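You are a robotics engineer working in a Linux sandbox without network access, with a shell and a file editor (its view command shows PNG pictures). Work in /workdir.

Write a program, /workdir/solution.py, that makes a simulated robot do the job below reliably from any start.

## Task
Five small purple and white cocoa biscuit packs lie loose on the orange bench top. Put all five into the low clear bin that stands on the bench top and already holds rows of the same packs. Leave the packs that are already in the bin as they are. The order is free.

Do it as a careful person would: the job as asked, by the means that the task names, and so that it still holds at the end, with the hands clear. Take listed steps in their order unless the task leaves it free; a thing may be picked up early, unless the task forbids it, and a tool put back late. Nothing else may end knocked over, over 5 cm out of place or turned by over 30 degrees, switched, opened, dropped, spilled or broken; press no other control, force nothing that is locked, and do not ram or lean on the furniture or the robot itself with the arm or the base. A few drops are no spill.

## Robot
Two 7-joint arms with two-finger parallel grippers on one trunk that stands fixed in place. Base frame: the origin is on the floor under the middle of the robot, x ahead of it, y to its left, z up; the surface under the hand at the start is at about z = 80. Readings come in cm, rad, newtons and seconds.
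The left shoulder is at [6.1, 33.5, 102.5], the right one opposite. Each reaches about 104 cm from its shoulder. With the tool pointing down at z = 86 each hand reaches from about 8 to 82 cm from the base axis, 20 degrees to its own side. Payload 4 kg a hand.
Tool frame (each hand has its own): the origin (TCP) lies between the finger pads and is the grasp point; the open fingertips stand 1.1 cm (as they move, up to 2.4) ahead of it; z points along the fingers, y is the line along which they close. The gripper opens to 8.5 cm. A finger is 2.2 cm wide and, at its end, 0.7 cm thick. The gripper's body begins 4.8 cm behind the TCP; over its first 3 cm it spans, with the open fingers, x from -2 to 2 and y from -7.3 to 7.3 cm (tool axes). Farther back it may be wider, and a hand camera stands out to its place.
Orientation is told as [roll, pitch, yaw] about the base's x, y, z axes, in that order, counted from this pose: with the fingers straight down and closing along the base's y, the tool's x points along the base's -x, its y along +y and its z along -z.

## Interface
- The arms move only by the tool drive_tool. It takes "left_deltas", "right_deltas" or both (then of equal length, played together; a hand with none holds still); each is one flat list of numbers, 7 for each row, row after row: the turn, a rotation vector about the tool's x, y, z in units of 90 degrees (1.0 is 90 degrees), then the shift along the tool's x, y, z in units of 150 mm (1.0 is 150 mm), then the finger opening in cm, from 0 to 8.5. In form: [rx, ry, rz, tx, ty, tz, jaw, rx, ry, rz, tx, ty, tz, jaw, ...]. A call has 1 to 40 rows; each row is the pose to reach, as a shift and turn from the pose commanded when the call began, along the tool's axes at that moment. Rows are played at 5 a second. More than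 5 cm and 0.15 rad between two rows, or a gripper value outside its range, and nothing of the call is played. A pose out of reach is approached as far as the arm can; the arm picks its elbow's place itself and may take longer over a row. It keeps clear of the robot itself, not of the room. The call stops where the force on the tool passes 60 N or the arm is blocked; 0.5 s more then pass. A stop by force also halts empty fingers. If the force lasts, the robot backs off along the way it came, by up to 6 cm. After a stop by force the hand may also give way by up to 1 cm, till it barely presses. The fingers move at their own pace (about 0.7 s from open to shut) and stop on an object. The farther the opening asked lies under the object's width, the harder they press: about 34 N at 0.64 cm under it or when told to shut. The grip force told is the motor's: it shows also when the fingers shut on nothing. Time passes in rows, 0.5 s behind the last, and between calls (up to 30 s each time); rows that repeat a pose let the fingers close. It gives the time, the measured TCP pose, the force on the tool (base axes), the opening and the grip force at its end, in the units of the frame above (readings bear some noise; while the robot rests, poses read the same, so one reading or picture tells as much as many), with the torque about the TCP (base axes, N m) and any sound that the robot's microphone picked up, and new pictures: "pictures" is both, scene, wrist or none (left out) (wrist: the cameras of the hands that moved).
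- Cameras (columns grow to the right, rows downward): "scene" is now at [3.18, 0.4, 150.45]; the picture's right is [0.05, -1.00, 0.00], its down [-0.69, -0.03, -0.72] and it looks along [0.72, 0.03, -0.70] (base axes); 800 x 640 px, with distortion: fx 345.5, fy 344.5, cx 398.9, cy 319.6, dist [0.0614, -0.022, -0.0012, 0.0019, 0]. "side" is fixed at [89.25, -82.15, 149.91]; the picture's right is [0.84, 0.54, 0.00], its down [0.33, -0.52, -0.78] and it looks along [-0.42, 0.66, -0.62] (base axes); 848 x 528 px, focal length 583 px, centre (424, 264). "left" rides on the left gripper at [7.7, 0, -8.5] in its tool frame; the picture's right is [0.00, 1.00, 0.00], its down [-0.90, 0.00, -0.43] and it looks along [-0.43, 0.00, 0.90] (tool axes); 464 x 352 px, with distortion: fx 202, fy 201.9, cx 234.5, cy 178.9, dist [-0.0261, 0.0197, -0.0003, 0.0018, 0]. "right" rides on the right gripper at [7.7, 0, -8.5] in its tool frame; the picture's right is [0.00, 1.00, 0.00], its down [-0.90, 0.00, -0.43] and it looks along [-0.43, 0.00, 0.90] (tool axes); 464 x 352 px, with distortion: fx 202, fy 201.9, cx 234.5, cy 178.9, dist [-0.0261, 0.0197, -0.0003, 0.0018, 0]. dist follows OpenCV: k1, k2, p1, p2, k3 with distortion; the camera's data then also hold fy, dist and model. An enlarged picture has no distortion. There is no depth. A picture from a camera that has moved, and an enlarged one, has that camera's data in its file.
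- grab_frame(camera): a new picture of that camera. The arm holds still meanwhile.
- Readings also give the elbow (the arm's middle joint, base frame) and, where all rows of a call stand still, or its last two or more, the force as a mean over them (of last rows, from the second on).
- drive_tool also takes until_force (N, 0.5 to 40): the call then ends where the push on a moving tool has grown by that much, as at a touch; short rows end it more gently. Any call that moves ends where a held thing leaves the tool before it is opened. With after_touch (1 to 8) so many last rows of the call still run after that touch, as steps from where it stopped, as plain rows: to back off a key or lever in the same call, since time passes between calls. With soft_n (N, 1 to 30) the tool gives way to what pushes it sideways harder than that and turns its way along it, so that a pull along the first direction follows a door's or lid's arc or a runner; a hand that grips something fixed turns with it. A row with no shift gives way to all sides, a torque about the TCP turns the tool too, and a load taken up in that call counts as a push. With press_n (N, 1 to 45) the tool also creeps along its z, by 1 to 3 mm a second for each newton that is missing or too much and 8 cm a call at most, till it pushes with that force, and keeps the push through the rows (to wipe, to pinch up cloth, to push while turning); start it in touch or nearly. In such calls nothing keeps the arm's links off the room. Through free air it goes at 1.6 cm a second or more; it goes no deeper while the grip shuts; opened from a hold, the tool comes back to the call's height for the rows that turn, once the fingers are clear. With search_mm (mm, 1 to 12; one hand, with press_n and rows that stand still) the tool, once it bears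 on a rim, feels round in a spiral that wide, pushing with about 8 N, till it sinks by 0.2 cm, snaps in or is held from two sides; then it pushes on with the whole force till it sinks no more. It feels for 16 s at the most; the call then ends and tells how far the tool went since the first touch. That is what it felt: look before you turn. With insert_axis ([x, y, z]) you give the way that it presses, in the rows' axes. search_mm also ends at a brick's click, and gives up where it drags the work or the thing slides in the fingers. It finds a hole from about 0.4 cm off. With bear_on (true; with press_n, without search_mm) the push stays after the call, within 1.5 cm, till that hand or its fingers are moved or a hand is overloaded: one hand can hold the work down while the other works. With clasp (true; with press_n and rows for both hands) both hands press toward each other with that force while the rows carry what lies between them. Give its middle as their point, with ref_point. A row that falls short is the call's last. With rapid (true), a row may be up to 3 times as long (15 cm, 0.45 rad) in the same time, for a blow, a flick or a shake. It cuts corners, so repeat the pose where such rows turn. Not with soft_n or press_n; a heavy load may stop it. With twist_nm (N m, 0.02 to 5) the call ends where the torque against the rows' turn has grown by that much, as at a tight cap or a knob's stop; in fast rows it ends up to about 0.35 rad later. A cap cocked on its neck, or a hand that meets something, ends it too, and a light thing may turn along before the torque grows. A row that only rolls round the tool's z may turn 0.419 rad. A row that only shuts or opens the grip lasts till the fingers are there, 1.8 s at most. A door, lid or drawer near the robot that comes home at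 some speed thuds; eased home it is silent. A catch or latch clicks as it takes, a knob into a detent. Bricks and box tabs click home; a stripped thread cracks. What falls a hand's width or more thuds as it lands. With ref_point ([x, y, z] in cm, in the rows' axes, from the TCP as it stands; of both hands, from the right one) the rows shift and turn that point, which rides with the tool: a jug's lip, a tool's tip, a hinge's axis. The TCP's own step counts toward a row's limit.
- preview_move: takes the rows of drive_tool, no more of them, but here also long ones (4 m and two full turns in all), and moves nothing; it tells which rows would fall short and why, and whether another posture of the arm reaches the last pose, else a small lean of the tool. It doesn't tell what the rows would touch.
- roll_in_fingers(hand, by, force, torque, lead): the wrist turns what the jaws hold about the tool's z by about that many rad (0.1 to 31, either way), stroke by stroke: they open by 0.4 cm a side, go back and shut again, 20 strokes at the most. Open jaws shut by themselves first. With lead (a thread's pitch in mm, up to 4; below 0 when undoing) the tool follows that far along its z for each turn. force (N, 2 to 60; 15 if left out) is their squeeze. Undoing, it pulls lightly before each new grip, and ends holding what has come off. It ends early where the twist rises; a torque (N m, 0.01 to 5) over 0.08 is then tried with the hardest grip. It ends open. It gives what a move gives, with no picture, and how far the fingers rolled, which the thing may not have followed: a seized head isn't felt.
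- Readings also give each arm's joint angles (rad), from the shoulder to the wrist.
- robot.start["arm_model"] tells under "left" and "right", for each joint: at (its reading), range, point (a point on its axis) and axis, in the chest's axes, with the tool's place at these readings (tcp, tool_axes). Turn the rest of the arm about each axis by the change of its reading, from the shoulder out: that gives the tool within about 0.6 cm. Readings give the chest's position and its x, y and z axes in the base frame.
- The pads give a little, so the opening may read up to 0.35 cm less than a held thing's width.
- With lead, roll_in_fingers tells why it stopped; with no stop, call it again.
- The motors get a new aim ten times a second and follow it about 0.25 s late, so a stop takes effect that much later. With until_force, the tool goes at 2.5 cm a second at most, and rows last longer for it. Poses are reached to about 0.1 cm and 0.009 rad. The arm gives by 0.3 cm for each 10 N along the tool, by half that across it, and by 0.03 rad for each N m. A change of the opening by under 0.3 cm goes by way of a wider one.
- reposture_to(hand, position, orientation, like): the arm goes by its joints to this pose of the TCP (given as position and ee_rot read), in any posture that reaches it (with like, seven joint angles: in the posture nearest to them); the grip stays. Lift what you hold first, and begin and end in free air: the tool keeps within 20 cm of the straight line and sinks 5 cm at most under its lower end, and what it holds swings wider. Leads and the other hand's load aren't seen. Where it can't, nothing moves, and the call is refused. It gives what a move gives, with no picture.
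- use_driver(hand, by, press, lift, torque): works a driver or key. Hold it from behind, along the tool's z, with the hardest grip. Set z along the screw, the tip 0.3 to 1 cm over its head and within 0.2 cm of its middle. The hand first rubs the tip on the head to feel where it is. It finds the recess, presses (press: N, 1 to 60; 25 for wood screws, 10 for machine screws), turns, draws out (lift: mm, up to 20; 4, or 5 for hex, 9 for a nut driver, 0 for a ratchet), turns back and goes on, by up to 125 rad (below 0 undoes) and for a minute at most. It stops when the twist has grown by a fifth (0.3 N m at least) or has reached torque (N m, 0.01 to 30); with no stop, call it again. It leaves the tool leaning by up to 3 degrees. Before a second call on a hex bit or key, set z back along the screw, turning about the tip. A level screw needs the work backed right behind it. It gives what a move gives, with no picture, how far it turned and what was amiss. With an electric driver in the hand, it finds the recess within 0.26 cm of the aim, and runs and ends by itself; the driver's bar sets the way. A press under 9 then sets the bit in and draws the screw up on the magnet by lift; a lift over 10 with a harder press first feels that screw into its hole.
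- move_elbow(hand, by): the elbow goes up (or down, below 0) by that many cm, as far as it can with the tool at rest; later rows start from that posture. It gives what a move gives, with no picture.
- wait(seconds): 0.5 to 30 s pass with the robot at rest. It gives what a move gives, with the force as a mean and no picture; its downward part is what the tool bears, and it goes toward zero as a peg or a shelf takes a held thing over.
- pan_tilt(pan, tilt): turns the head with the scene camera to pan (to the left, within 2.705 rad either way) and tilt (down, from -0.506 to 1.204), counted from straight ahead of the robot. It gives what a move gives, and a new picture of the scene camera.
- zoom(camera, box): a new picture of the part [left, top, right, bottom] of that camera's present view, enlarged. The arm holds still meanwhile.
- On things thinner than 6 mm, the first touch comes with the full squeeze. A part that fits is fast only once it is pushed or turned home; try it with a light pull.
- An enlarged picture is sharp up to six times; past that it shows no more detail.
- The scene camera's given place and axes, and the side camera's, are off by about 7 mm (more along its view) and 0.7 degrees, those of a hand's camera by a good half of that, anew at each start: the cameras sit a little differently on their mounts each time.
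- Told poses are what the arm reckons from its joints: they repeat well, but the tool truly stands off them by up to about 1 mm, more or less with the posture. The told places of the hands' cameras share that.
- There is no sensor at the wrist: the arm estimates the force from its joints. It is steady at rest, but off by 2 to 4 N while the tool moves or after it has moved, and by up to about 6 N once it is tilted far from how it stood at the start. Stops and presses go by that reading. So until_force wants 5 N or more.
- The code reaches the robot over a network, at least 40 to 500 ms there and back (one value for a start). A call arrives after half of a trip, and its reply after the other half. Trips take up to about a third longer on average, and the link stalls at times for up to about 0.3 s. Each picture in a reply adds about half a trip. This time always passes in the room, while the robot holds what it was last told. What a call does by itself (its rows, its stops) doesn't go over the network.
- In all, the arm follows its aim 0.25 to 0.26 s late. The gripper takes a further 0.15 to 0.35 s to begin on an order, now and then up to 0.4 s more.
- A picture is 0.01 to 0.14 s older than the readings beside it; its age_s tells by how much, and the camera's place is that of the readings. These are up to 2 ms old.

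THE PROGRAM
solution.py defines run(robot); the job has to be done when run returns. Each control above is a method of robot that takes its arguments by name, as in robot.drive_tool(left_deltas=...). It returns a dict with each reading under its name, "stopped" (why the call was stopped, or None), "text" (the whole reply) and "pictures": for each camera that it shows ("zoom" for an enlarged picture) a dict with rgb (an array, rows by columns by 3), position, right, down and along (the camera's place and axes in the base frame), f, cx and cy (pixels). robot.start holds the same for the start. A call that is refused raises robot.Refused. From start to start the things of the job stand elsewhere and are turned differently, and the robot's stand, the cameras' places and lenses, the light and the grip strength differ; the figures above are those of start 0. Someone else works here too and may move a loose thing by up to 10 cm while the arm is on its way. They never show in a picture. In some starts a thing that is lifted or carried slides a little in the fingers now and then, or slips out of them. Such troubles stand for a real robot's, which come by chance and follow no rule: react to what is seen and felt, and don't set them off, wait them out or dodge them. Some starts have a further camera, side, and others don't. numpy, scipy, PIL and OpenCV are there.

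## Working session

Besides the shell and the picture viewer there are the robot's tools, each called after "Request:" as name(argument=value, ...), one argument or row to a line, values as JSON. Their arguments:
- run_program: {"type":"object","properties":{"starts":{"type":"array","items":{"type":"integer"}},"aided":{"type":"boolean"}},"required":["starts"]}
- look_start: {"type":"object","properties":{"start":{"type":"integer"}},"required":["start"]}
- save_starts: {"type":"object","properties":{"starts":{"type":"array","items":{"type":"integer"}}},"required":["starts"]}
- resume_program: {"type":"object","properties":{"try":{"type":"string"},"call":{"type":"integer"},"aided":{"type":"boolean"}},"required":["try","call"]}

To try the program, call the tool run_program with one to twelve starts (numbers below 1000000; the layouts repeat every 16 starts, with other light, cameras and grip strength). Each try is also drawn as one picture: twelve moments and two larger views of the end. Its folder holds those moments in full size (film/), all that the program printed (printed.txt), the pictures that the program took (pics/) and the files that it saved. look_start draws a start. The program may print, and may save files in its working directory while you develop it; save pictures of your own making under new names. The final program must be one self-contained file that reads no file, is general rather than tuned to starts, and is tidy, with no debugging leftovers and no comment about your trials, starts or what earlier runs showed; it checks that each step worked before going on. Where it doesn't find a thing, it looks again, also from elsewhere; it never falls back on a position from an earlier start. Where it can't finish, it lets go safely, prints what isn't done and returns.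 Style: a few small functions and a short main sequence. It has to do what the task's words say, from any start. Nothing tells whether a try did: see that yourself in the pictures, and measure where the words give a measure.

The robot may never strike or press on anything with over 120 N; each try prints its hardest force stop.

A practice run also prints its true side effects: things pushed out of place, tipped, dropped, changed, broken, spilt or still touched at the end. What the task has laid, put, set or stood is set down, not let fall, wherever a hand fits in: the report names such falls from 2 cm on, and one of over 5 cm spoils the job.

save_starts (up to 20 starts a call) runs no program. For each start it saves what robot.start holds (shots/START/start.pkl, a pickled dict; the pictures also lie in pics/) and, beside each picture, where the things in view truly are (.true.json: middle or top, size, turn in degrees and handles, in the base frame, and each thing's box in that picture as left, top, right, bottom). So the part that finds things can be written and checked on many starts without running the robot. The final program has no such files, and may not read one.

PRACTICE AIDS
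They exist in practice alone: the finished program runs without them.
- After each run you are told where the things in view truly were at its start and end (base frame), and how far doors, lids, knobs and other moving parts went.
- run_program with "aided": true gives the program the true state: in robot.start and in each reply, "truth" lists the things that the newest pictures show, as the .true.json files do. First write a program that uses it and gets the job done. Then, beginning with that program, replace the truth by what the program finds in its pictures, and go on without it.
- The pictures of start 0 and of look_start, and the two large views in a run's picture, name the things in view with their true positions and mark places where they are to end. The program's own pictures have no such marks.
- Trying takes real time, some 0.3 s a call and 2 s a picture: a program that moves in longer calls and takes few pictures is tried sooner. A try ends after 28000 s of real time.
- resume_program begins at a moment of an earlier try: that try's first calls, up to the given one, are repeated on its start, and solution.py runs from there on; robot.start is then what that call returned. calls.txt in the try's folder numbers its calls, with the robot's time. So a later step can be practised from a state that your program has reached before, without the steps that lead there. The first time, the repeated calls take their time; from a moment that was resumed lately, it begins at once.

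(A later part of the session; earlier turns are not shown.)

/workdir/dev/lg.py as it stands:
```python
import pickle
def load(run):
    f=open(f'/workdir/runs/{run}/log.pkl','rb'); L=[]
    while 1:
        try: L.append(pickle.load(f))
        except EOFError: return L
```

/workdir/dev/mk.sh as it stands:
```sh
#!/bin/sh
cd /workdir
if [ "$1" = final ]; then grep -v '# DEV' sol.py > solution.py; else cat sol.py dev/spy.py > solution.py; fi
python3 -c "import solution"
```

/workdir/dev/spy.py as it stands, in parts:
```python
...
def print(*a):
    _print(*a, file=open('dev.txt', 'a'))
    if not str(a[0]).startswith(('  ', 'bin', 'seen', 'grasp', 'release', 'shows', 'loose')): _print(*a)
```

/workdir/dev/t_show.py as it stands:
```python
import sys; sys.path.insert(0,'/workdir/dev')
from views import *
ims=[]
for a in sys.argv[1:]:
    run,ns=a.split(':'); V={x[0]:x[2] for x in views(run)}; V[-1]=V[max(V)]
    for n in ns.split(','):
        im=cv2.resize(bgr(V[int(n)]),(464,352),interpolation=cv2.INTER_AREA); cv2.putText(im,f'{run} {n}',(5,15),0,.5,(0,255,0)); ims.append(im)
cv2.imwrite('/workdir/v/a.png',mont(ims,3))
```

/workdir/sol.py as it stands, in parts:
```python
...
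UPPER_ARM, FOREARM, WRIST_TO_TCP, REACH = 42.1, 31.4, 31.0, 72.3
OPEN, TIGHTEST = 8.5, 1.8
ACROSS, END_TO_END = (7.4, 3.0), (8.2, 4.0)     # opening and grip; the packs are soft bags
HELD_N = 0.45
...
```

```bash
cd /workdir && ls runs/017_start106; grep -n -B16 -A3 "did not come" runs/017_start106/dev.txt | cut -c1-170; cat dev/spy.py; cat dev/views.py | head -40
```

```text
calls.txt
dev.txt
film
film.png
log.pkl
pics
printed.txt
solution.py
27-seen [[70.19, 19.91, 0.0, 0.59], [74.09, 33.26, 168.0, 0.5]]
28-grasp 2.7 [70.6, 20.0, 82.7, 10.0, 25.0, 0.0] 7.4
29-  33.8 left [70.6, 20.0, 97.0, 10.0, 25.3, 0.1] 7.45 0.0 [-0.7, -0.6, 1.5] None
30-  35.8 left [70.5, 20.0, 86.6, 9.8, 24.8, 0.2] 7.45 0.1 [-0.4, 1.1, 0.7] None
31-  #17 grab_frame {'camera': 'left'}
32-  39.9 left [70.6, 20.0, 82.7, 9.8, 24.8, 0.2] 7.45 0.1 [-0.7, 0.1, 0.8] None
33-  #19 grab_frame {'camera': 'left'}
34-  43.4 left [70.6, 20.0, 82.8, 10.2, 24.8, 0.2] 3.08 1.4 [-0.6, 0.2, 1.3] None
35-  46.0 left [70.6, 20.1, 96.9, 10.0, 25.1, -0.4] 2.97 0.0 [-0.3, 0.1, 1.1] None
36-  #22 grab_frame {'camera': 'left'}
37-  47.5 left [70.6, 20.1, 96.9, 10.0, 25.1, -0.4] 2.97 0.0 [-0.4, 0.1, 1.1] None
38-  49.8 left [70.6, 20.1, 96.9, 10.0, 25.1, -0.4] 2.41 0.0 [-0.3, 0.3, 1.3] None
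39-  51.8 left [70.6, 20.1, 96.9, 10.0, 25.1, -0.4] 1.79 0.0 [-0.8, 0.5, 1.5] None
40-  52.8 left [70.6, 20.1, 96.9, 10.0, 25.1, -0.4] 1.79 0.0 [-0.6, 0.5, 1.4] None
41-  53.9 left [70.6, 20.1, 96.9, 10.0, 25.1, -0.4] 1.79 0.1 [-0.9, 0.3, 1.5] None
42-  54.9 left [70.6, 20.1, 96.9, 10.0, 25.1, -0.4] 1.79 0.0 [-0.6, 0.3, 1.4] None
43:Looking again: the pack did not come along
44-  59.0 left [29.9, 54.9, 110.1, 0.2, 0.1, 0.1] 1.79 0.0 [1.0, 0.7, 0.7] None
45-  #30 zoom {'camera': 'scene', 'box': [0, 218, 372, 434]}
46-  #31 zoom {'camera': 'scene', 'box': [221, 219, 577, 433]}
--
178-seen [[58.41, -29.5, 172.0, 0.64]]
179-grasp 0.2 [58.0, -29.4, 82.7, -8.0, 20.0, 0.0] 7.4
180-  255.2 right [57.8, -29.5, 97.0, -8.1, 20.2, -0.2] 7.45 0.0 [0.0, -1.5, -1.3] None
181-  260.4 right [58.0, -29.4, 86.7, -7.8, 20.1, 0.3] 7.45 0.1 [0.4, -1.1, -0.7] None
182-  #132 grab_frame {'camera': 'right'}
183-  264.6 right [58.0, -29.5, 82.7, -8.0, 19.6, -0.3] 7.45 0.0 [0.0, -0.4, 0.2] None
184-  #134 grab_frame {'camera': 'right'}
185-  267.8 right [58.0, -29.5, 82.7, -8.0, 19.7, -0.3] 3.08 1.0 [0.4, -2.3, 0.5] None
186-  270.4 right [57.9, -29.5, 97.0, -8.2, 20.0, 0.1] 2.83 0.1 [-0.7, -0.7, -1.3] None
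187-  #137 grab_frame {'camera': 'right'}
188-  271.9 right [57.9, -29.5, 97.0, -8.2, 20.0, 0.1] 3.0 0.1 [-0.9, -0.6, -1.2] None
189-  273.7 right [57.9, -29.5, 97.0, -8.2, 20.0, 0.1] 2.41 0.0 [-1.4, -0.4, -1.4] None
190-  275.6 right [57.9, -29.5, 97.0, -8.2, 20.0, 0.1] 1.79 0.0 [-1.2, -1.2, -0.9] None
191-  276.6 right [57.9, -29.5, 97.0, -8.2, 20.0, 0.1] 1.79 0.1 [-0.4, -1.3, -0.6] None
192-  277.6 right [57.9, -29.5, 97.0, -8.2, 20.0, 0.1] 1.79 0.1 [0.3, -1.2, -0.4] None
193-  278.7 right [57.9, -29.5, 97.0, -8.2, 20.0, 0.1] 1.79 0.0 [0.3, -1.4, -0.3] None
194:Looking again: the pack did not come along
195-  281.9 right [30.0, -55.1, 110.0, 0.2, 0.4, -0.0] 1.79 0.1 [0.8, -0.1, -1.7] None
196-  #145 zoom {'camera': 'scene', 'box': [0, 218, 372, 434]}
197-  #146 zoom {'camera': 'scene', 'box': [221, 219, 577, 433]}


class Spy:
    def __init__(s, robot):
        import pickle
        s.r = robot; s.start = robot.start; s.Refused = robot.Refused; s.f = open('log.pkl', 'wb'); s.n = 0
        pickle.dump(('start', {}, dict(robot.start)), s.f)
    def __getattr__(s, k):
        import pickle
        def call(**kw):
            r = getattr(s.r, k)(**kw); s.n += 1
            if k != 'drive_tool': print('  #%d' % s.n, k, kw)
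            pickle.dump((k, kw, r), s.f); s.f.flush()
            return r
        return call

_print = print
def print(*a):
    _print(*a, file=open('dev.txt', 'a'))
    if not str(a[0]).startswith(('  ', 'bin', 'seen', 'grasp', 'release', 'shows', 'loose')): _print(*a)
import sys,re,glob; sys.path[:0]=['/workdir','/workdir/dev']
import numpy as np, cv2, sol
from sol import *
from lg import load; from mont import mont
def views(run):
    """(call number, kind, view, tool pose, reply) of every picture in a run"""
    L=load(run); txt=open(f'/workdir/runs/{run}/printed.txt').read()
    off={n:np.array(eval(o)) for n,o in re.findall(r'offset (\w+) (\[.*\])',txt)}
    for i,(k,kw,r) in enumerate(L):
        if 'left_ee_rot' in r: last=r
        if k=='zoom': yield i,'zoom',r['pictures']['zoom'],None,r
        elif k=='grab_frame' and kw['camera'] in off:
            n=kw['camera']; h=Hand.__new__(Hand); h.name=n; h.side=1 if n=='left' else -1; h.read(last); v=r['pictures'][n]
            yield i,n,dict(v,position=v['position']+tool_axes(h.pose)@off[n]),h.pose,r
def truebin(run):
    b=[t for t in load(run)[0][2]['truth'] if t['name']=='biscuit bin'][0]; return np.array([*b['centre'][:2],b['yaw']+90])
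def drawbin(im,v,b,col):
    c=BIN*[(-1,1),(1,1),(1,-1),(-1,-1),(-1,1)]
    for z in (WALL,RIM):
        for p in project(v,from_thing(b,line(*[(*q,z) for q in c],step=1.5))): cv2.circle(im,(int(p[0]),int(p[1])),1,col,-1)
    return im
def bgr(v): return v['rgb'][...,::-1].copy()
```

```bash
cd /workdir && python3 dev/t_show.py 017_start106:17,19,22,132,134,137; grep -n "loose" runs/017_start106/dev.txt; grep -E "^ +[0-9.]+ (left|right)" runs/017_start106/dev.txt | awk '{print}' | grep -E "\] (2|3|4)\.[0-9]+ " | cut -c1-110
```

```text
23:loose [[71.84, 19.16, 0.0, 0.63], [62.72, 29.42, 0.0, 0.62], [76.02, 32.46, 164.0, 0.61], [67.28, -27.36, 172.0, 0.52], [70.7, -37.62, 4.0, 0.5]]
50:loose [[62.72, 29.42, 0.0, 0.63], [76.02, 32.46, 164.0, 0.62], [75.26, 20.3, 0.0, 0.48], [67.28, -27.36, 172.0, 0.53], [70.7, -37.62, 4.0, 0.51]]
174:loose [[60.06, -30.4, 172.0, 0.63]]
201:loose [[65.38, -29.64, 164.0, 0.53]]
234:loose []
  43.4 left [70.6, 20.0, 82.8, 10.2, 24.8, 0.2] 3.08 1.4 [-0.6, 0.2, 1.3] None
  46.0 left [70.6, 20.1, 96.9, 10.0, 25.1, -0.4] 2.97 0.0 [-0.3, 0.1, 1.1] None
  47.5 left [70.6, 20.1, 96.9, 10.0, 25.1, -0.4] 2.97 0.0 [-0.4, 0.1, 1.1] None
  49.8 left [70.6, 20.1, 96.9, 10.0, 25.1, -0.4] 2.41 0.0 [-0.3, 0.3, 1.3] None
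  81.3 left [73.2, 21.0, 82.7, 4.1, 10.2, -0.0] 3.05 1.4 [-0.7, 0.5, 1.5] None
  83.4 left [73.2, 21.0, 97.0, 3.6, 10.0, -0.0] 3.05 1.0 [0.1, 0.8, 0.5] None
  86.6 left [75.9, -5.3, 96.9, 5.8, 23.9, -3.0] 3.05 0.6 [-0.3, 0.4, 1.1] None
  89.0 left [75.7, -5.4, 97.0, 5.7, 23.9, -3.1] 3.05 0.4 [-2.4, 0.5, 1.2] None
  93.8 left [75.8, -5.4, 87.3, 5.9, 20.7, -1.0] 3.05 0.3 [-0.2, 0.9, 0.5] None
  96.5 left [75.7, -5.3, 83.4, 5.6, 20.2, -0.0] 3.05 0.5 [-0.4, 0.1, 1.0] None
  118.1 left [73.6, 33.4, 82.7, -11.7, 24.9, -0.0] 3.08 1.7 [-0.6, 1.2, 2.7] None
  120.1 left [73.5, 33.3, 96.9, -12.2, 24.9, -0.1] 3.05 0.1 [-0.8, 1.2, 1.8] None
  121.6 left [73.5, 33.3, 97.0, -12.2, 24.9, -0.0] 3.05 1.4 [-0.2, 1.2, 1.9] None
  125.6 left [82.0, -1.2, 97.0, 5.8, 35.2, 0.1] 3.05 1.0 [-1.6, 0.4, 1.5] None
  127.8 left [81.9, -1.3, 97.0, 5.8, 35.2, 0.1] 3.05 0.9 [-1.4, 0.2, 1.2] None
  133.3 left [81.8, -1.4, 87.4, 5.3, 34.7, 0.1] 3.05 0.7 [-2.4, 0.5, 1.5] None
  136.0 left [81.9, -1.3, 83.3, 6.1, 35.1, -0.5] 3.05 1.2 [-0.6, 0.4, 1.8] None
  161.1 left [60.6, 30.0, 82.6, -10.5, 20.3, 0.4] 2.91 1.9 [-0.6, 0.3, 2.6] None
  163.3 left [60.6, 30.1, 97.0, -9.8, 20.0, -0.2] 2.88 1.2 [-0.7, 0.4, 1.8] None
  167.6 left [82.4, -7.8, 96.9, -9.2, 39.5, -0.0] 2.88 1.1 [-1.4, -0.3, 1.8] None
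  170.6 left [82.3, -7.9, 97.1, -9.4, 40.5, 0.2] 2.88 0.6 [-2.3, 0.2, 1.9] None
  172.2 left [82.4, -7.8, 87.5, -9.3, 40.1, 0.1] 2.88 1.4 [-1.1, 0.6, 1.6] None
  174.9 left [82.3, -7.8, 83.6, -9.4, 40.0, 0.1] 2.88 1.1 [-1.0, 0.5, 1.6] None
  201.9 right [68.3, -36.6, 82.7, 3.9, 20.1, 0.4] 3.08 1.0 [1.3, -3.0, -0.2] None
  203.9 right [68.2, -36.6, 96.9, 4.1, 20.0, -0.2] 3.08 0.4 [1.0, -0.6, -2.0] None
  205.4 right [68.2, -36.6, 96.9, 4.1, 20.0, -0.2] 3.08 1.0 [-0.7, -0.1, -1.3] None
  208.9 right [76.8, 0.7, 97.2, 65.6, 40.6, 13.1] 3.05 1.2 [1.7, -2.6, -1.2] None
  211.1 right [76.5, 0.5, 96.8, 65.9, 40.6, 13.3] 3.05 1.2 [0.2, -0.9, -1.0] None
  215.6 right [76.6, 0.6, 88.2, 65.6, 39.8, 13.8] 3.05 0.4 [0.2, -2.8, 0.3] None
  218.2 right [76.6, 0.6, 84.2, 65.1, 40.1, 14.6] 3.05 0.5 [-0.2, -1.1, 0.8] None
  267.8 right [58.0, -29.5, 82.7, -8.0, 19.7, -0.3] 3.08 1.0 [0.4, -2.3, 0.5] None
  270.4 right [57.9, -29.5, 97.0, -8.2, 20.0, 0.1] 2.83 0.1 [-0.7, -0.7, -1.3] None
  271.9 right [57.9, -29.5, 97.0, -8.2, 20.0, 0.1] 3.0 0.1 [-0.9, -0.6, -1.2] None
  273.7 right [57.9, -29.5, 97.0, -8.2, 20.0, 0.1] 2.41 0.0 [-1.4, -0.4, -1.4] None
  306.2 right [63.0, -28.6, 82.7, -16.0, 19.8, -0.1] 3.08 1.4 [-0.2, -0.6, -0.4] None
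  308.2 right [63.0, -28.7, 97.0, -15.9, 19.8, -0.0] 3.05 0.6 [0.1, -0.2, -3.1] None
  311.2 right [77.6, -11.4, 97.1, -24.6, 31.0, -12.4] 3.05 1.2 [-1.5, -2.6, -1.4] None
  313.3 right [77.5, -11.4, 97.0, -23.8, 31.2, -12.7] 3.05 0.9 [0.5, -0.4, -1.0] None
  317.7 right [77.5, -11.4, 88.0, -24.4, 29.6, -14.2] 3.05 0.6 [0.4, 0.1, 2.0] None
  320.4 right [77.5, -11.4, 84.3, -24.5, 30.1, -14.0] 3.05 0.7 [0.4, -0.9, 1.5] None
```

View /workdir/v/a.png

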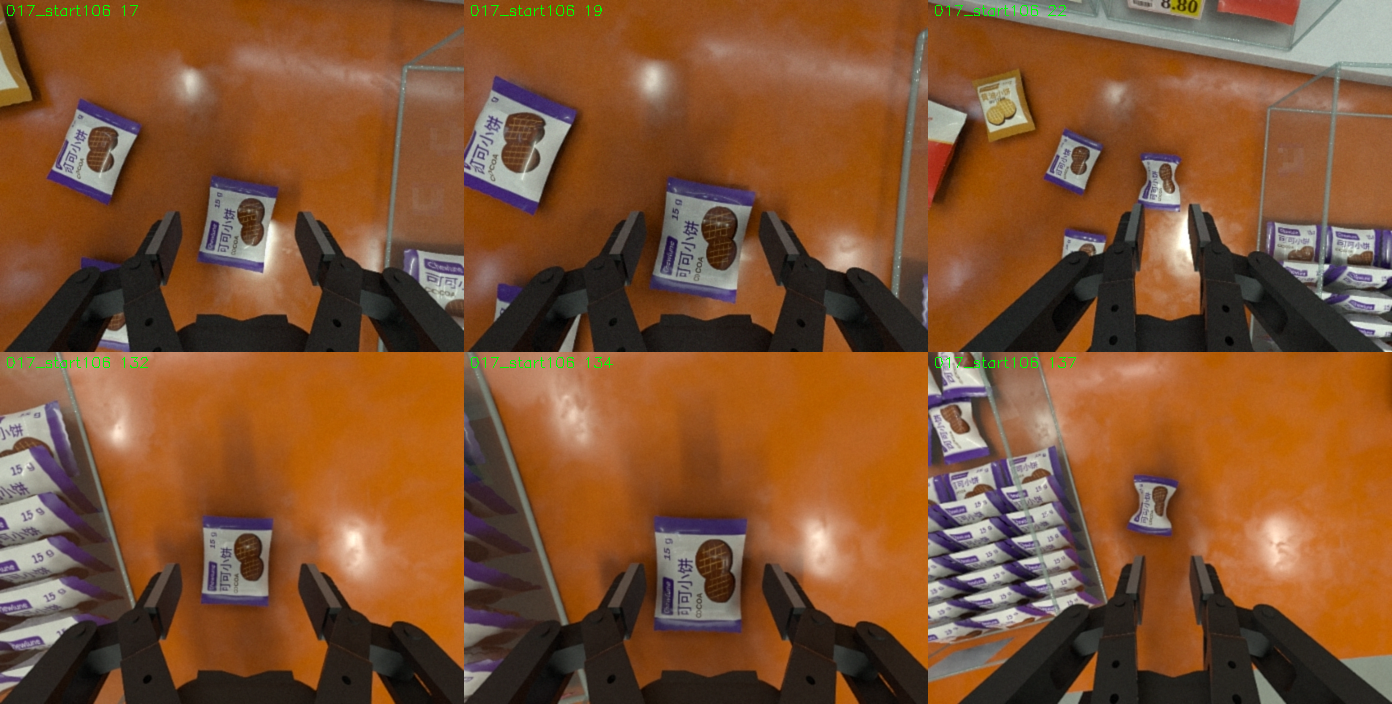

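```bash
cd /workdir && python3 - <<'E'
import glob,re,collections,numpy as np
d=collections.defaultdict(list); per=collections.defaultdict(list)
for f in glob.glob('runs/*/dev.txt')+glob.glob('runs/*/printed.txt'):
    for l in open(f):
        m=re.match(r'\s+[\d.]+ (left|right) \[.*?\] ([\d.]+) ([\d.]+) ',l)
        if m:
            w,F=float(m[2]),float(m[3])
            if w<5.5:
                d[round(w*2.5)/2.5].append(F)
                if abs(w-3)<.2: per[f.split('/')[1]].append(F)
for w in sorted(d):
    a=np.array(d[w]); print(w,len(a),np.percentile(a,[5,25,50,75,95,100]).round(1))
for k in sorted(per): print(k,len(per[k]),np.median(per[k]),end=' | ')
E
ls runs | head -20; for r in runs/00[1-4]*; do echo $r; head -c 900 $r/printed.txt; done 2>/dev/null | head -80
```

```text
1.6 78 [0.  0.  0.1 0.1 2.8 3.4]
2.0 87 [0.  0.  0.1 0.2 1.7 2.6]
2.4 77 [0.  0.1 0.5 1.2 1.7 2.3]
2.8 598 [0.3 0.7 0.9 1.2 1.6 2.3]
3.2 712 [0.1 0.6 0.9 1.2 1.6 2.1]
3.6 11 [0.2 0.5 1.  1.2 1.6 1.9]
4.0 108 [0.1 0.6 0.8 1.1 1.4 2.3]
009_start1 11 1.2 | 009_start10 20 1.05 | 009_start2 15 1.0 | 009_start3 12 1.1 | 009_start6 25 1.0 | 009_start9 22 0.8500000000000001 | 010_start11 27 0.7 | 010_start12 30 0.95 | 010_start13 92 0.8500000000000001 | 010_start14 25 0.9 | 010_start15 31 0.9 | 010_start4 25 1.0 | 010_start5 25 0.9 | 010_start7 30 1.0 | 010_start8 28 0.95 | 011_start13 27 0.9 | 011_start16 30 0.8500000000000001 | 011_start17 31 1.0 | 011_start18 12 0.7 | 011_start19 24 0.9 | 011_start20 25 0.9 | 011_start21 32 1.0 | 011_start22 18 0.9 | 011_start25 25 0.9 | 011_start29 31 0.9 | 011_start31 32 0.95 | 011_start41 27 0.9 | 012_start0 49 0.9 | 012_start1 27 0.8 | 012_start15 26 0.95 | 012_start3 20 0.75 | 013_start0 36 0.75 | 013_start1 29 0.7 | 013_start15 34 0.95 | 013_start3 28 1.0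 | 013_start50 32 0.7 | 013_start6 40 0.8 | 014_start0 27 0.8 | 014_start1 31 0.7 | 014_start15 26 0.8500000000000001 | 017_start106 38 0.95 | 017_start114 32 0.7 | 002_start0
003_start0
005_start0
005_start2
006_start0
007_start0
008_start1
008_start10
008_start15
008_start2
008_start3
008_start4
008_start6
008_start9
009_start1
009_start10
009_start2
009_start3
009_start6
009_start9
runs/002_start0
['stopped', 'text', 'clock', 'left_position', 'left_ee_rot', 'left_wrist_force', 'left_ft_torque', 'left_width', 'left_finger_force', 'left_joint angles', 'left_elbow', 'right_position', 'right_ee_rot', 'right_wrist_force', 'right_ft_torque', 'right_width', 'right_finger_force', 'right_joint angles', 'right_elbow', 'chest position', 'chest axes', 'head pan, tilt', 'truth', 'pictures', 'arm_model']
GO left [ 30  50 112] None
clock: 4.5
left_position: [29.98, 50.03, 111.99]
left_ee_rot: [-0.005, -0.002, -0.002]
left_wrist_force: [0.7, -0.8, -0.4]
left_ft_torque: [0.05, -0.03, 0.06]
left_width: 8.51
left_finger_force: 0.1
left_joint angles: [-1.723, 0.686, -2.039, 1.644, 0.616, 1.798, 2.876]
left_elbow: [0.6, 58.71, 135.4]
right_position: [43.79, -14.2, 110.6]
right_ee_rot: [0.002, 0.0, -0.002]
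right_wrist_force: [-0.1, -0.7, -0.3]
right_ft_torque: [0.04, 0.0, -0.06]
right_width: 8.51
rightruns/003_start0
GO left [ 35  45 105] None
clock: 3.7
left_position: [34.95, 45.05, 104.93]
left_ee_rot: [0.006, 0.002, 2.098]
left_wrist_force: [-0.7, 0.3, 0.2]
left_ft_torque: [-0.05, -0.09, 0.0]
left_width: 8.51
left_finger_force: 0.1
left_joint angles: [-0.379, 0.03, 0.021, 1.82, -0.002, 1.297, 1.445]
left_elbow: [7.0, 34.01, 144.5]
right_position: [43.79, -14.2, 110.6]
right_ee_rot: [0.002, 0.0, -0.002]
right_wrist_force: [0.2, 1.2, -0.9]
right_ft_torque: [-0.25, -0.02, -0.16]
right_width: 8.51
right_finger_force: 0.1
right_joint angles: [0.017, 0.319, -0.637, 1.346, 0.188, 1.534, 2.505]
right_elbow: [18.91, -33.4, 142.49]
left joints allow a turn about the tool's z of: [1.571, -4.363]
chest position: [-0.01, 0.01, 102.49]
chest axes: [[1.0, 0.0, 0.0], [0.0, 1.0, 0.0], [0.0, 0.0, 1.0]]
head pan, tilt: [0.045, 0.77]
GO right [ 55. -38. 100.] None
clock: 7.6
left_position: [34.97, 45.0, 104.96]
left_
```

```bash
cd /workdir && for r in runs/005_start0 runs/005_start2 runs/006_start0 runs/007_start0; do echo == $r; grep -iE "width|finger_force|jaw|grip" $r/printed.txt | head -30 | cut -c1-150; done; grep -nE "ACROSS|GRIP|grip" runs/008_start1/solution.py | head; grep -E "^ +[0-9.]+ (left|right)" runs/008_start1/printed.txt | head -20 | cut -c1-130
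```

```text
== runs/005_start0
== runs/005_start2
== runs/006_start0
grip 34.5 [60.81, 30.06, 82.77] 3.84 0.4 None [{'name': 'cocoa biscuit pack', 'centre': [61.1, 30.1, 81.1], 'corners': [[64.8, 27.3, 80.9], [64.5, 33.
== runs/007_start0
grip 34.0 [60.81, 30.04, 82.8] 2.85 1.7 [-0.3, -0.8, 0.6] None [{'name': 'cocoa biscuit pack', 'centre': [61.1, 30.1, 81.2], 'corners': [[64.6, 27.3, 
8:    show(robot.drive_tool(left_deltas=[0,0,0,0,0,0,J],pictures='wrist'),'grip')
```

```bash
cd /workdir && for r in runs/005_start0 runs/006_start0 runs/007_start0; do echo == $r; cut -c1-110 $r/printed.txt | head -30; done; head -30 runs/008_start1/printed.txt | cut -c1-140
```

```text
== runs/005_start0
  #1 grab_frame {'camera': 'left'}
offset left [0.376, 0.031, 0.047]
  #2 grab_frame {'camera': 'right'}
offset right [-0.056, -0.3, -0.161]
  7.0 left [ 3.0000e+01  5.5020e+01  1.0995e+02  3.0000e-02 -1.1000e-01 -0.0000e+00] 8.51 0.1 [0.7, -0.9, -1.1
  12.7 right [ 3.0000e+01 -5.4990e+01  1.1006e+02  3.0000e-02  1.7000e-01 -0.0000e+00] 8.51 0.2 [-0.7, 2.0, 0.
  #5 pan_tilt {'pan': 0.0, 'tilt': 0.85}
  #6 zoom {'camera': 'scene', 'box': [156, 198, 643, 473]}
  #7 zoom {'camera': 'scene', 'box': [307, 230, 569, 410]}
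bin [ 62.64  -7.76 -31.7 ] 0.363
  #8 zoom {'camera': 'scene', 'box': [0, 205, 369, 448]}
  #9 zoom {'camera': 'scene', 'box': [199, 207, 599, 446]}
  #10 zoom {'camera': 'scene', 'box': [428, 204, 800, 449]}
loose [[ 44.1   38.16  40.     0.66]
 [ 60.06  30.94   0.     0.61]
 [ 69.18  21.06   0.     0.59]
 [ 69.94 -36.48  24.     0.46]
 [ 54.36 -43.1  132.     0.7 ]]
  24.8 left [ 5.957e+01  3.098e+01  9.714e+01  9.000e-02  2.011e+01 -6.000e-02] 7.44 0.1 [0.5, -0.8, -1.5] Non
  #12 grab_frame {'camera': 'left'}
pack [61.26 30.04  0.    0.53] grasp 0.0 [60.8 30.  82.7  0.  20.   0. ] 7.4
  28.9 left [60.92 29.95 86.56  0.21 20.   -0.11] 7.44 0.1 [1.0, 0.0, -0.1] None
  31.5 left [60.77 30.1  82.62 -0.38 20.   -0.11] 7.44 0.1 [1.1, 0.7, -0.1] None
  #15 grab_frame {'camera': 'left'}
shows 0.83
  34.5 left [60.8  30.05 82.75 -0.32 20.11 -0.11] 3.84 0.2 [-0.1, -0.2, -1.4] None
  36.5 left [6.078e+01 3.001e+01 9.694e+01 3.000e-02 2.000e+01 4.000e-01] 3.81 0.1 [1.2, -0.6, -1.1] None
  #18 grab_frame {'camera': 'left'}
shows 0.34
Looking again: the pack did not come along
== runs/006_start0
grip 34.5 [60.81, 30.06, 82.77] 3.84 0.4 None [{'name': 'cocoa biscuit pack', 'centre': [61.1, 30.1, 81.1], 'c
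     ["left joints allow a turn about the tool's z of: [4.189, -4.014]"]
lift 35.7 [60.78, 30.07, 85.15] 3.81 0.1 None [{'name': 'cocoa biscuit pack', 'centre': [61.1, 30.1, 81.1], 'c
     ["left joints allow a turn about the tool's z of: [4.189, -4.014]"]
lift 36.9 [60.75, 30.07, 87.55] 3.81 0.1 None [{'name': 'cocoa biscuit pack', 'centre': [61.1, 30.1, 81.0], 'c
     ["left joints allow a turn about the tool's z of: [4.014, -4.014]"]
lift 38.6 [60.72, 30.06, 97.21] 3.84 0.1 None [{'name': 'cocoa biscuit pack', 'centre': [61.1, 30.1, 81.0], 'c
     ["left joints allow a turn about the tool's z of: [4.014, -3.84]"]
== runs/007_start0
grip 34.0 [60.81, 30.04, 82.8] 2.85 1.7 [-0.3, -0.8, 0.6] None [{'name': 'cocoa biscuit pack', 'centre': [61.1
lift 35.2 [60.76, 30.07, 85.1] 2.8 1.1 [1.3, -0.4, -1.7] None [{'name': 'cocoa biscuit pack', 'centre': [61.1,
lift 36.5 [60.76, 30.1, 89.99] 2.8 1.2 [0.9, -1.1, -1.7] None [{'name': 'cocoa biscuit pack', 'centre': [61.1,
shake 40.7 [60.79, 30.1, 89.99] 2.8 1.3 [-0.2, 0.2, -0.1] None [{'name': 'cocoa biscuit pack', 'centre': [61.1
grip 1.5 [34.38, 15.21, 120.21] 3.04 0.0 [-0.3, 0.8, -0.2] None [{'name': 'cocoa biscuit pack', 'centre': [50.0, 30.0, 81.0], 'size': [5.8, 
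lift 2.6 [33.52, 15.26, 122.48] 3.04 0.1 [-1.0, -0.9, -2.7] None [{'name': 'cocoa biscuit pack', 'centre': [50.0, 30.0, 81.0], 'size': [5.8,
lift 4.0 [31.92, 15.24, 126.97] 3.04 0.1 [-0.6, 0.7, -2.1] None [{'name': 'cocoa biscuit pack', 'centre': [50.0, 30.0, 81.0], 'size': [5.8, 
shake 6.4 [31.55, 15.27, 128.04] 3.04 0.2 [-1.5, 0.2, -1.8] None [{'name': 'cocoa biscuit pack', 'centre': [50.0, 30.0, 81.0], 'size': [5.8,
```

```bash
cd /workdir && md5sum solution.py dev/final_v2.py && diff sol.py dev/sol_v6.py && echo same && sed -i 's/^OPEN, TIGHTEST = 8.5, 1.8/OPEN, TIGHTEST = 8.5, 1.2/; s/^ACROSS, END_TO_END = (7.4, 3.0), (8.2, 4.0) /ACROSS, END_TO_END = (7.4, 2.0), (8.2, 3.0) /' sol.py && diff sol.py dev/sol_v6.py; dev/mk.sh && md5sum solution.py
```

```text
1c557a06d6d2b22903bc691bfe85ccfc  solution.py
7bfa315b4abd9a6d0677289ae74be850  dev/final_v2.py
same
26,27c26,27
< OPEN, TIGHTEST = 8.5, 1.2
< ACROSS, END_TO_END = (7.4, 2.0), (8.2, 3.0)     # opening and grip; the packs are soft bags
---
> OPEN, TIGHTEST = 8.5, 1.8
> ACROSS, END_TO_END = (7.4, 3.0), (8.2, 4.0)     # opening and grip; the packs are soft bags
1d86d47f30b94d9cc3aa8975c05db923  solution.py
```

Request:
run_program(
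  starts=[114,106,123],
  aided=true,
)

```text
start 114: the program ran to its end; ended at 298 s after 132 calls; force stops 0; side effects: none; picture: runs/018_start114/film.png
truly, at the start (base frame, cm): cocoa biscuit pack middle [77.7, -24.0, 81.0], turned -18.0 degrees; biscuit bin middle [56.4, 3.7, 85.7], turned 176.0 degrees; cocoa biscuit pack middle [75.0, 20.0, 81.0], turned -90.0 degrees; cocoa biscuit pack middle [66.0, 30.0, 81.0], turned -90.0 degrees; cocoa biscuit pack middle [69.5, 40.6, 81.0], turned 97.0 degrees; cocoa biscuit pack middle [77.2, -41.4, 81.0], turned -89.0 degrees; cocoa biscuit pack middle [49.9, 20.9, 82.7], turned 86.0 degrees; cocoa biscuit pack middle [49.6, 18.3, 82.7], turned 86.0 degrees; cocoa biscuit pack middle [49.5, 15.6, 82.7], turned 86.0 degrees; cocoa biscuit pack middle [49.3, 12.9, 82.7], turned 86.0 degrees; cocoa biscuit pack middle [49.0, 10.2, 82.6], turned 86.0 degrees; cocoa biscuit pack middle [48.9, 7.3, 82.3], turned 86.0 degrees; cocoa biscuit pack middle [57.4, 17.7, 82.7], turned 86.0 degrees; cocoa biscuit pack middle [57.7, 20.3, 82.7], turned 86.0 degrees; cocoa biscuit pack middle [48.6, 3.6, 81.4], turned 85.0 degrees; cocoa biscuit pack middle [57.2, 15.0, 82.7], turned 86.0 degrees
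truly, at the end (base frame, cm): cocoa biscuit pack middle [58.1, -11.3, 81.7]; biscuit bin middle [56.4, 3.7, 85.7], turned 176.0 degrees; cocoa biscuit pack middle [51.8, -11.2, 81.5]; cocoa biscuit pack middle [62.4, -5.4, 81.5]; cocoa biscuit pack middle [54.7, -4.0, 81.6]; cocoa biscuit pack middle [48.2, -3.9, 81.6]
truly, parts that move: left bench drawer slides from 0 (shut) to 380 (open) mm: 0 at the start, 0 to 0 on the way, 0 at the end; scan key slides from 0 (shut) to 2 (open) mm: -0 at the start, -0 to -0 on the way, -0 at the end; right bench drawer slides from 0 (shut) to 380 (open) mm: 0 at the start, 0 to 0 on the way, 0 at the end
offset left [-0.339, 0.211, 0.503]
offset right [-0.021, 0.121, 0.322]
Looking again: the pack has moved
All packs lie in the bin.

start 106: the program ran to its end; ended at 244 s after 121 calls; force stops 0; side effects: none; picture: runs/018_start106/film.png
truly, at the start (base frame, cm): cocoa biscuit pack middle [65.3, -26.1, 81.0], turned -99.0 degrees; biscuit bin middle [68.2, -6.0, 85.7], turned -84.0 degrees; cocoa biscuit pack middle [70.0, 20.0, 81.0], turned -90.0 degrees; cocoa biscuit pack middle [61.0, 30.0, 81.0], turned -90.0 degrees; cocoa biscuit pack middle [74.0, 33.3, 81.0], turned -104.0 degrees; cocoa biscuit pack middle [68.6, -36.3, 81.0], turned -87.0 degrees; cocoa biscuit pack middle [52.3, -15.4, 82.7], turned -175.0 degrees; cocoa biscuit pack middle [51.6, -7.6, 82.7], turned -174.0 degrees; cocoa biscuit pack middle [50.8, 0.1, 82.7], turned -174.0 degrees; cocoa biscuit pack middle [53.5, 0.3, 82.7], turned -174.0 degrees; cocoa biscuit pack middle [55.0, -15.2, 82.7], turned -175.0 degrees; cocoa biscuit pack middle [54.2, -7.4, 82.7], turned -174.0 degrees; cocoa biscuit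 pack middle [56.1, 0.6, 82.7], turned -174.0 degrees; cocoa biscuit pack middle [57.6, -14.8, 82.7], turned -175.0 degrees; cocoa biscuit pack middle [58.8, 0.9, 82.7], turned -174.0 degrees; cocoa biscuit pack middle [56.9, -7.2, 82.7], turned -174.0 degrees
truly, at the end (base frame, cm): cocoa biscuit pack middle [78.0, -12.3, 81.6]; biscuit bin middle [68.2, -6.0, 85.7], turned -84.0 degrees; cocoa biscuit pack middle [76.1, -5.3, 81.5]; cocoa biscuit pack middle [83.7, -7.8, 81.6]; cocoa biscuit pack middle [83.1, -1.6, 81.5]; cocoa biscuit pack middle [77.2, 2.3, 81.5]
truly, parts that move: left bench drawer slides from 0 (shut) to 380 (open) mm: 0 at the start, 0 to 0 on the way, 0 at the end; scan key slides from 0 (shut) to 2 (open) mm: -0 at the start, -0 to -0 on the way, -0 at the end; right bench drawer slides from 0 (shut) to 380 (open) mm: 0 at the start, 0 to 0 on the way, 0 at the end
offset left [0.42, -0.27, -0.531]
offset right [0.263, -0.24, -0.273]
All packs lie in the bin.

start 123: the program ran to its end; ended at 206 s after 121 calls; force stops 0; side effects: none; picture: runs/018_start123/film.png
truly, at the start (base frame, cm): cocoa biscuit pack middle [58.8, -31.7, 81.0], turned 20.0 degrees; biscuit bin middle [61.1, -9.7, 85.7], turned -78.0 degrees; cocoa biscuit pack middle [70.0, 20.0, 81.0], turned -90.0 degrees; cocoa biscuit pack middle [61.0, 30.0, 81.0], turned -90.0 degrees; cocoa biscuit pack middle [57.1, 14.9, 81.0], turned 157.0 degrees; cocoa biscuit pack middle [85.3, -41.8, 81.0], turned -89.0 degrees; cocoa biscuit pack middle [44.8, -13.3, 82.7], turned -167.0 degrees; cocoa biscuit pack middle [46.4, -20.9, 82.7], turned -168.0 degrees; cocoa biscuit pack middle [47.4, -12.8, 82.7], turned -167.0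 degrees; cocoa biscuit pack middle [49.1, -20.4, 82.7], turned -168.0 degrees; cocoa biscuit pack middle [50.0, -12.2, 82.7], turned -167.0 degrees; cocoa biscuit pack middle [51.7, -19.7, 82.7], turned -168.0 degrees; cocoa biscuit pack middle [43.1, -5.8, 82.7], turned -167.0 degrees; cocoa biscuit pack middle [52.6, -11.6, 82.7], turned -167.0 degrees; cocoa biscuit pack middle [54.3, -19.1, 82.7], turned -168.0 degrees; cocoa biscuit pack middle [45.7, -5.2, 82.7], turned -167.0 degrees
truly, at the end (base frame, cm): cocoa biscuit pack middle [67.2, -0.7, 81.6]; biscuit bin middle [61.1, -9.7, 85.7], turned -78.0 degrees; cocoa biscuit pack middle [68.4, -8.1, 81.5]; cocoa biscuit pack middle [75.4, -3.9, 81.4]; cocoa biscuit pack middle [76.6, -9.6, 81.4]; cocoa biscuit pack middle [70.9, -14.5, 81.5]
truly, parts that move: left bench drawer slides from 0 (shut) to 380 (open) mm: 0 at the start, 0 to 0 on the way, 0 at the end; right bench drawer slides from 0 (shut) to 380 (open) mm: 0 at the start, 0 to 0 on the way, 0 at the end; scan key slides from 0 (shut) to 2 (open) mm: -0 at the start, -0 to -0 on the way, -0 at the end
offset left [-0.347, -0.45, 0.101]
offset right [0.085, 0.15, 0.24]
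All packs lie in the bin.
```

```bash
cd /workdir && python3 - <<'E'
import glob,re,collections,numpy as np
for f in sorted(glob.glob('runs/018*/dev.txt')):
    d=collections.defaultdict(list)
    for l in open(f):
        m=re.match(r'\s+[\d.]+ (left|right) \[.*?\] ([\d.]+) ([\d.]+) ',l)
        if m:
            w,F=float(m[2]),float(m[3])
            if w<5.5: d[round(w)].append(F)
    for w in sorted(d):
        a=np.array(d[w]); print(f,w,len(a),np.percentile(a,[0,5,25,50,75,95,100]).round(1))
E
grep -n "#" runs/018_start106/dev.txt | head -30 | cut -c1-60; python3 dev/t_show.py 017_start106:-1 018_start106:-1,22 017_start114:-1 018_start114:-1 018_start123:-1
```

```text
runs/018_start106/dev.txt 2 30 [0.9 1.1 1.3 1.5 1.9 2.4 2.6]
runs/018_start114/dev.txt 2 30 [0.9 1.2 1.4 1.7 1.9 2.4 2.8]
runs/018_start123/dev.txt 2 30 [0.8 0.9 1.2 1.5 1.9 2.5 2.8]
1:  #1 grab_frame {'camera': 'left'}
3:  #2 grab_frame {'camera': 'right'}
5:  #3 pan_tilt {'pan': 0.0, 'tilt': 0.85}
8:  #6 zoom {'camera': 'scene', 'box': [0, 217, 372, 433]}
9:  #7 zoom {'camera': 'scene', 'box': [221, 219, 577, 432]}
10:  #8 zoom {'camera': 'scene', 'box': [425, 217, 800, 435]
11:  #9 zoom {'camera': 'scene', 'box': [183, 211, 616, 456]
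12:  #10 zoom {'camera': 'scene', 'box': [285, 232, 584, 424
18:  #12 grab_frame {'camera': 'left'}
26:  #14 grab_frame {'camera': 'left'}
31:  #17 grab_frame {'camera': 'left'}
33:  #19 grab_frame {'camera': 'left'}
36:  #22 grab_frame {'camera': 'left'}
38:  #24 zoom {'camera': 'scene', 'box': [316, 230, 536, 379
41:  #25 grab_frame {'camera': 'left'}
45:  #29 grab_frame {'camera': 'left'}
48:  #32 grab_frame {'camera': 'left'}
52:  #34 grab_frame {'camera': 'left'}
57:  #37 grab_frame {'camera': 'left'}
59:  #39 grab_frame {'camera': 'left'}
62:  #42 grab_frame {'camera': 'left'}
64:  #44 zoom {'camera': 'scene', 'box': [316, 230, 536, 379
67:  #45 grab_frame {'camera': 'left'}
71:  #49 grab_frame {'camera': 'left'}
74:  #52 grab_frame {'camera': 'left'}
78:  #54 grab_frame {'camera': 'left'}
83:  #57 grab_frame {'camera': 'left'}
85:  #59 grab_frame {'camera': 'left'}
88:  #62 grab_frame {'camera': 'left'}
90:  #64 zoom {'camera': 'scene', 'box': [316, 230, 536, 379
```

View /workdir/v/a.png

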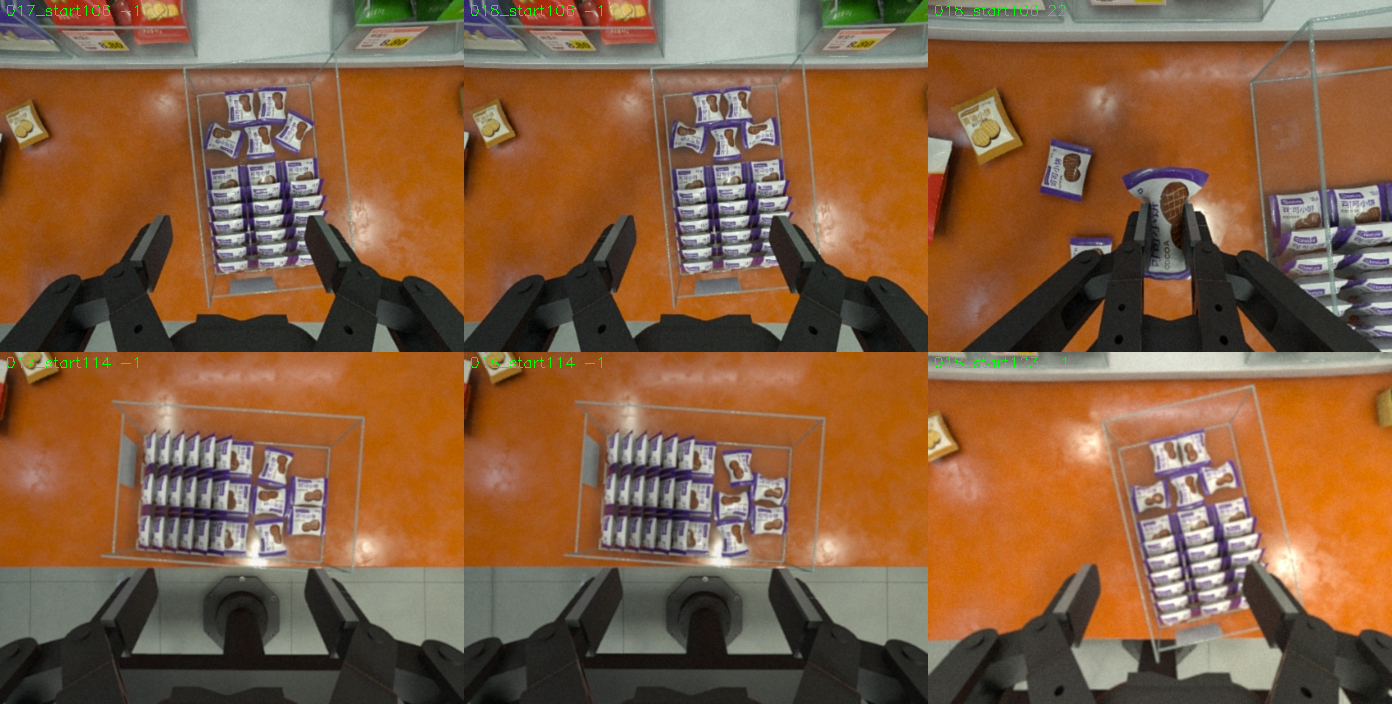

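```bash
cd /workdir && grep -lE "^grasp .* 8\.2$" runs/01*/dev.txt runs/009*/printed.txt runs/009*/dev.txt 2>/dev/null; sed -i 's/^OPEN, TIGHTEST = 8.5, 1.2/OPEN, TIGHTEST = 8.5, 1.3/; s/^ACROSS, END_TO_END = (7.4, 2.0), (8.2, 3.0) /ACROSS, END_TO_END = (7.4, 2.2), (8.2, 3.2) /' sol.py && diff sol.py dev/sol_v6.py; dev/mk.sh && md5sum solution.py
```

```text
runs/011_start18/dev.txt
runs/011_start19/dev.txt
runs/011_start20/dev.txt
runs/012_start1/dev.txt
runs/012_start15/dev.txt
runs/012_start3/dev.txt
runs/013_start0/dev.txt
runs/013_start1/dev.txt
runs/013_start15/dev.txt
runs/013_start3/dev.txt
runs/014_start15/dev.txt
runs/017_start114/dev.txt
runs/018_start114/dev.txt
runs/009_start2/printed.txt
runs/009_start3/printed.txt
26,27c26,27
< OPEN, TIGHTEST = 8.5, 1.3
< ACROSS, END_TO_END = (7.4, 2.2), (8.2, 3.2)     # opening and grip; the packs are soft bags
---
> OPEN, TIGHTEST = 8.5, 1.8
> ACROSS, END_TO_END = (7.4, 3.0), (8.2, 4.0)     # opening and grip; the packs are soft bags
072b22296da966e2a9d24c676750dd44  solution.py
```

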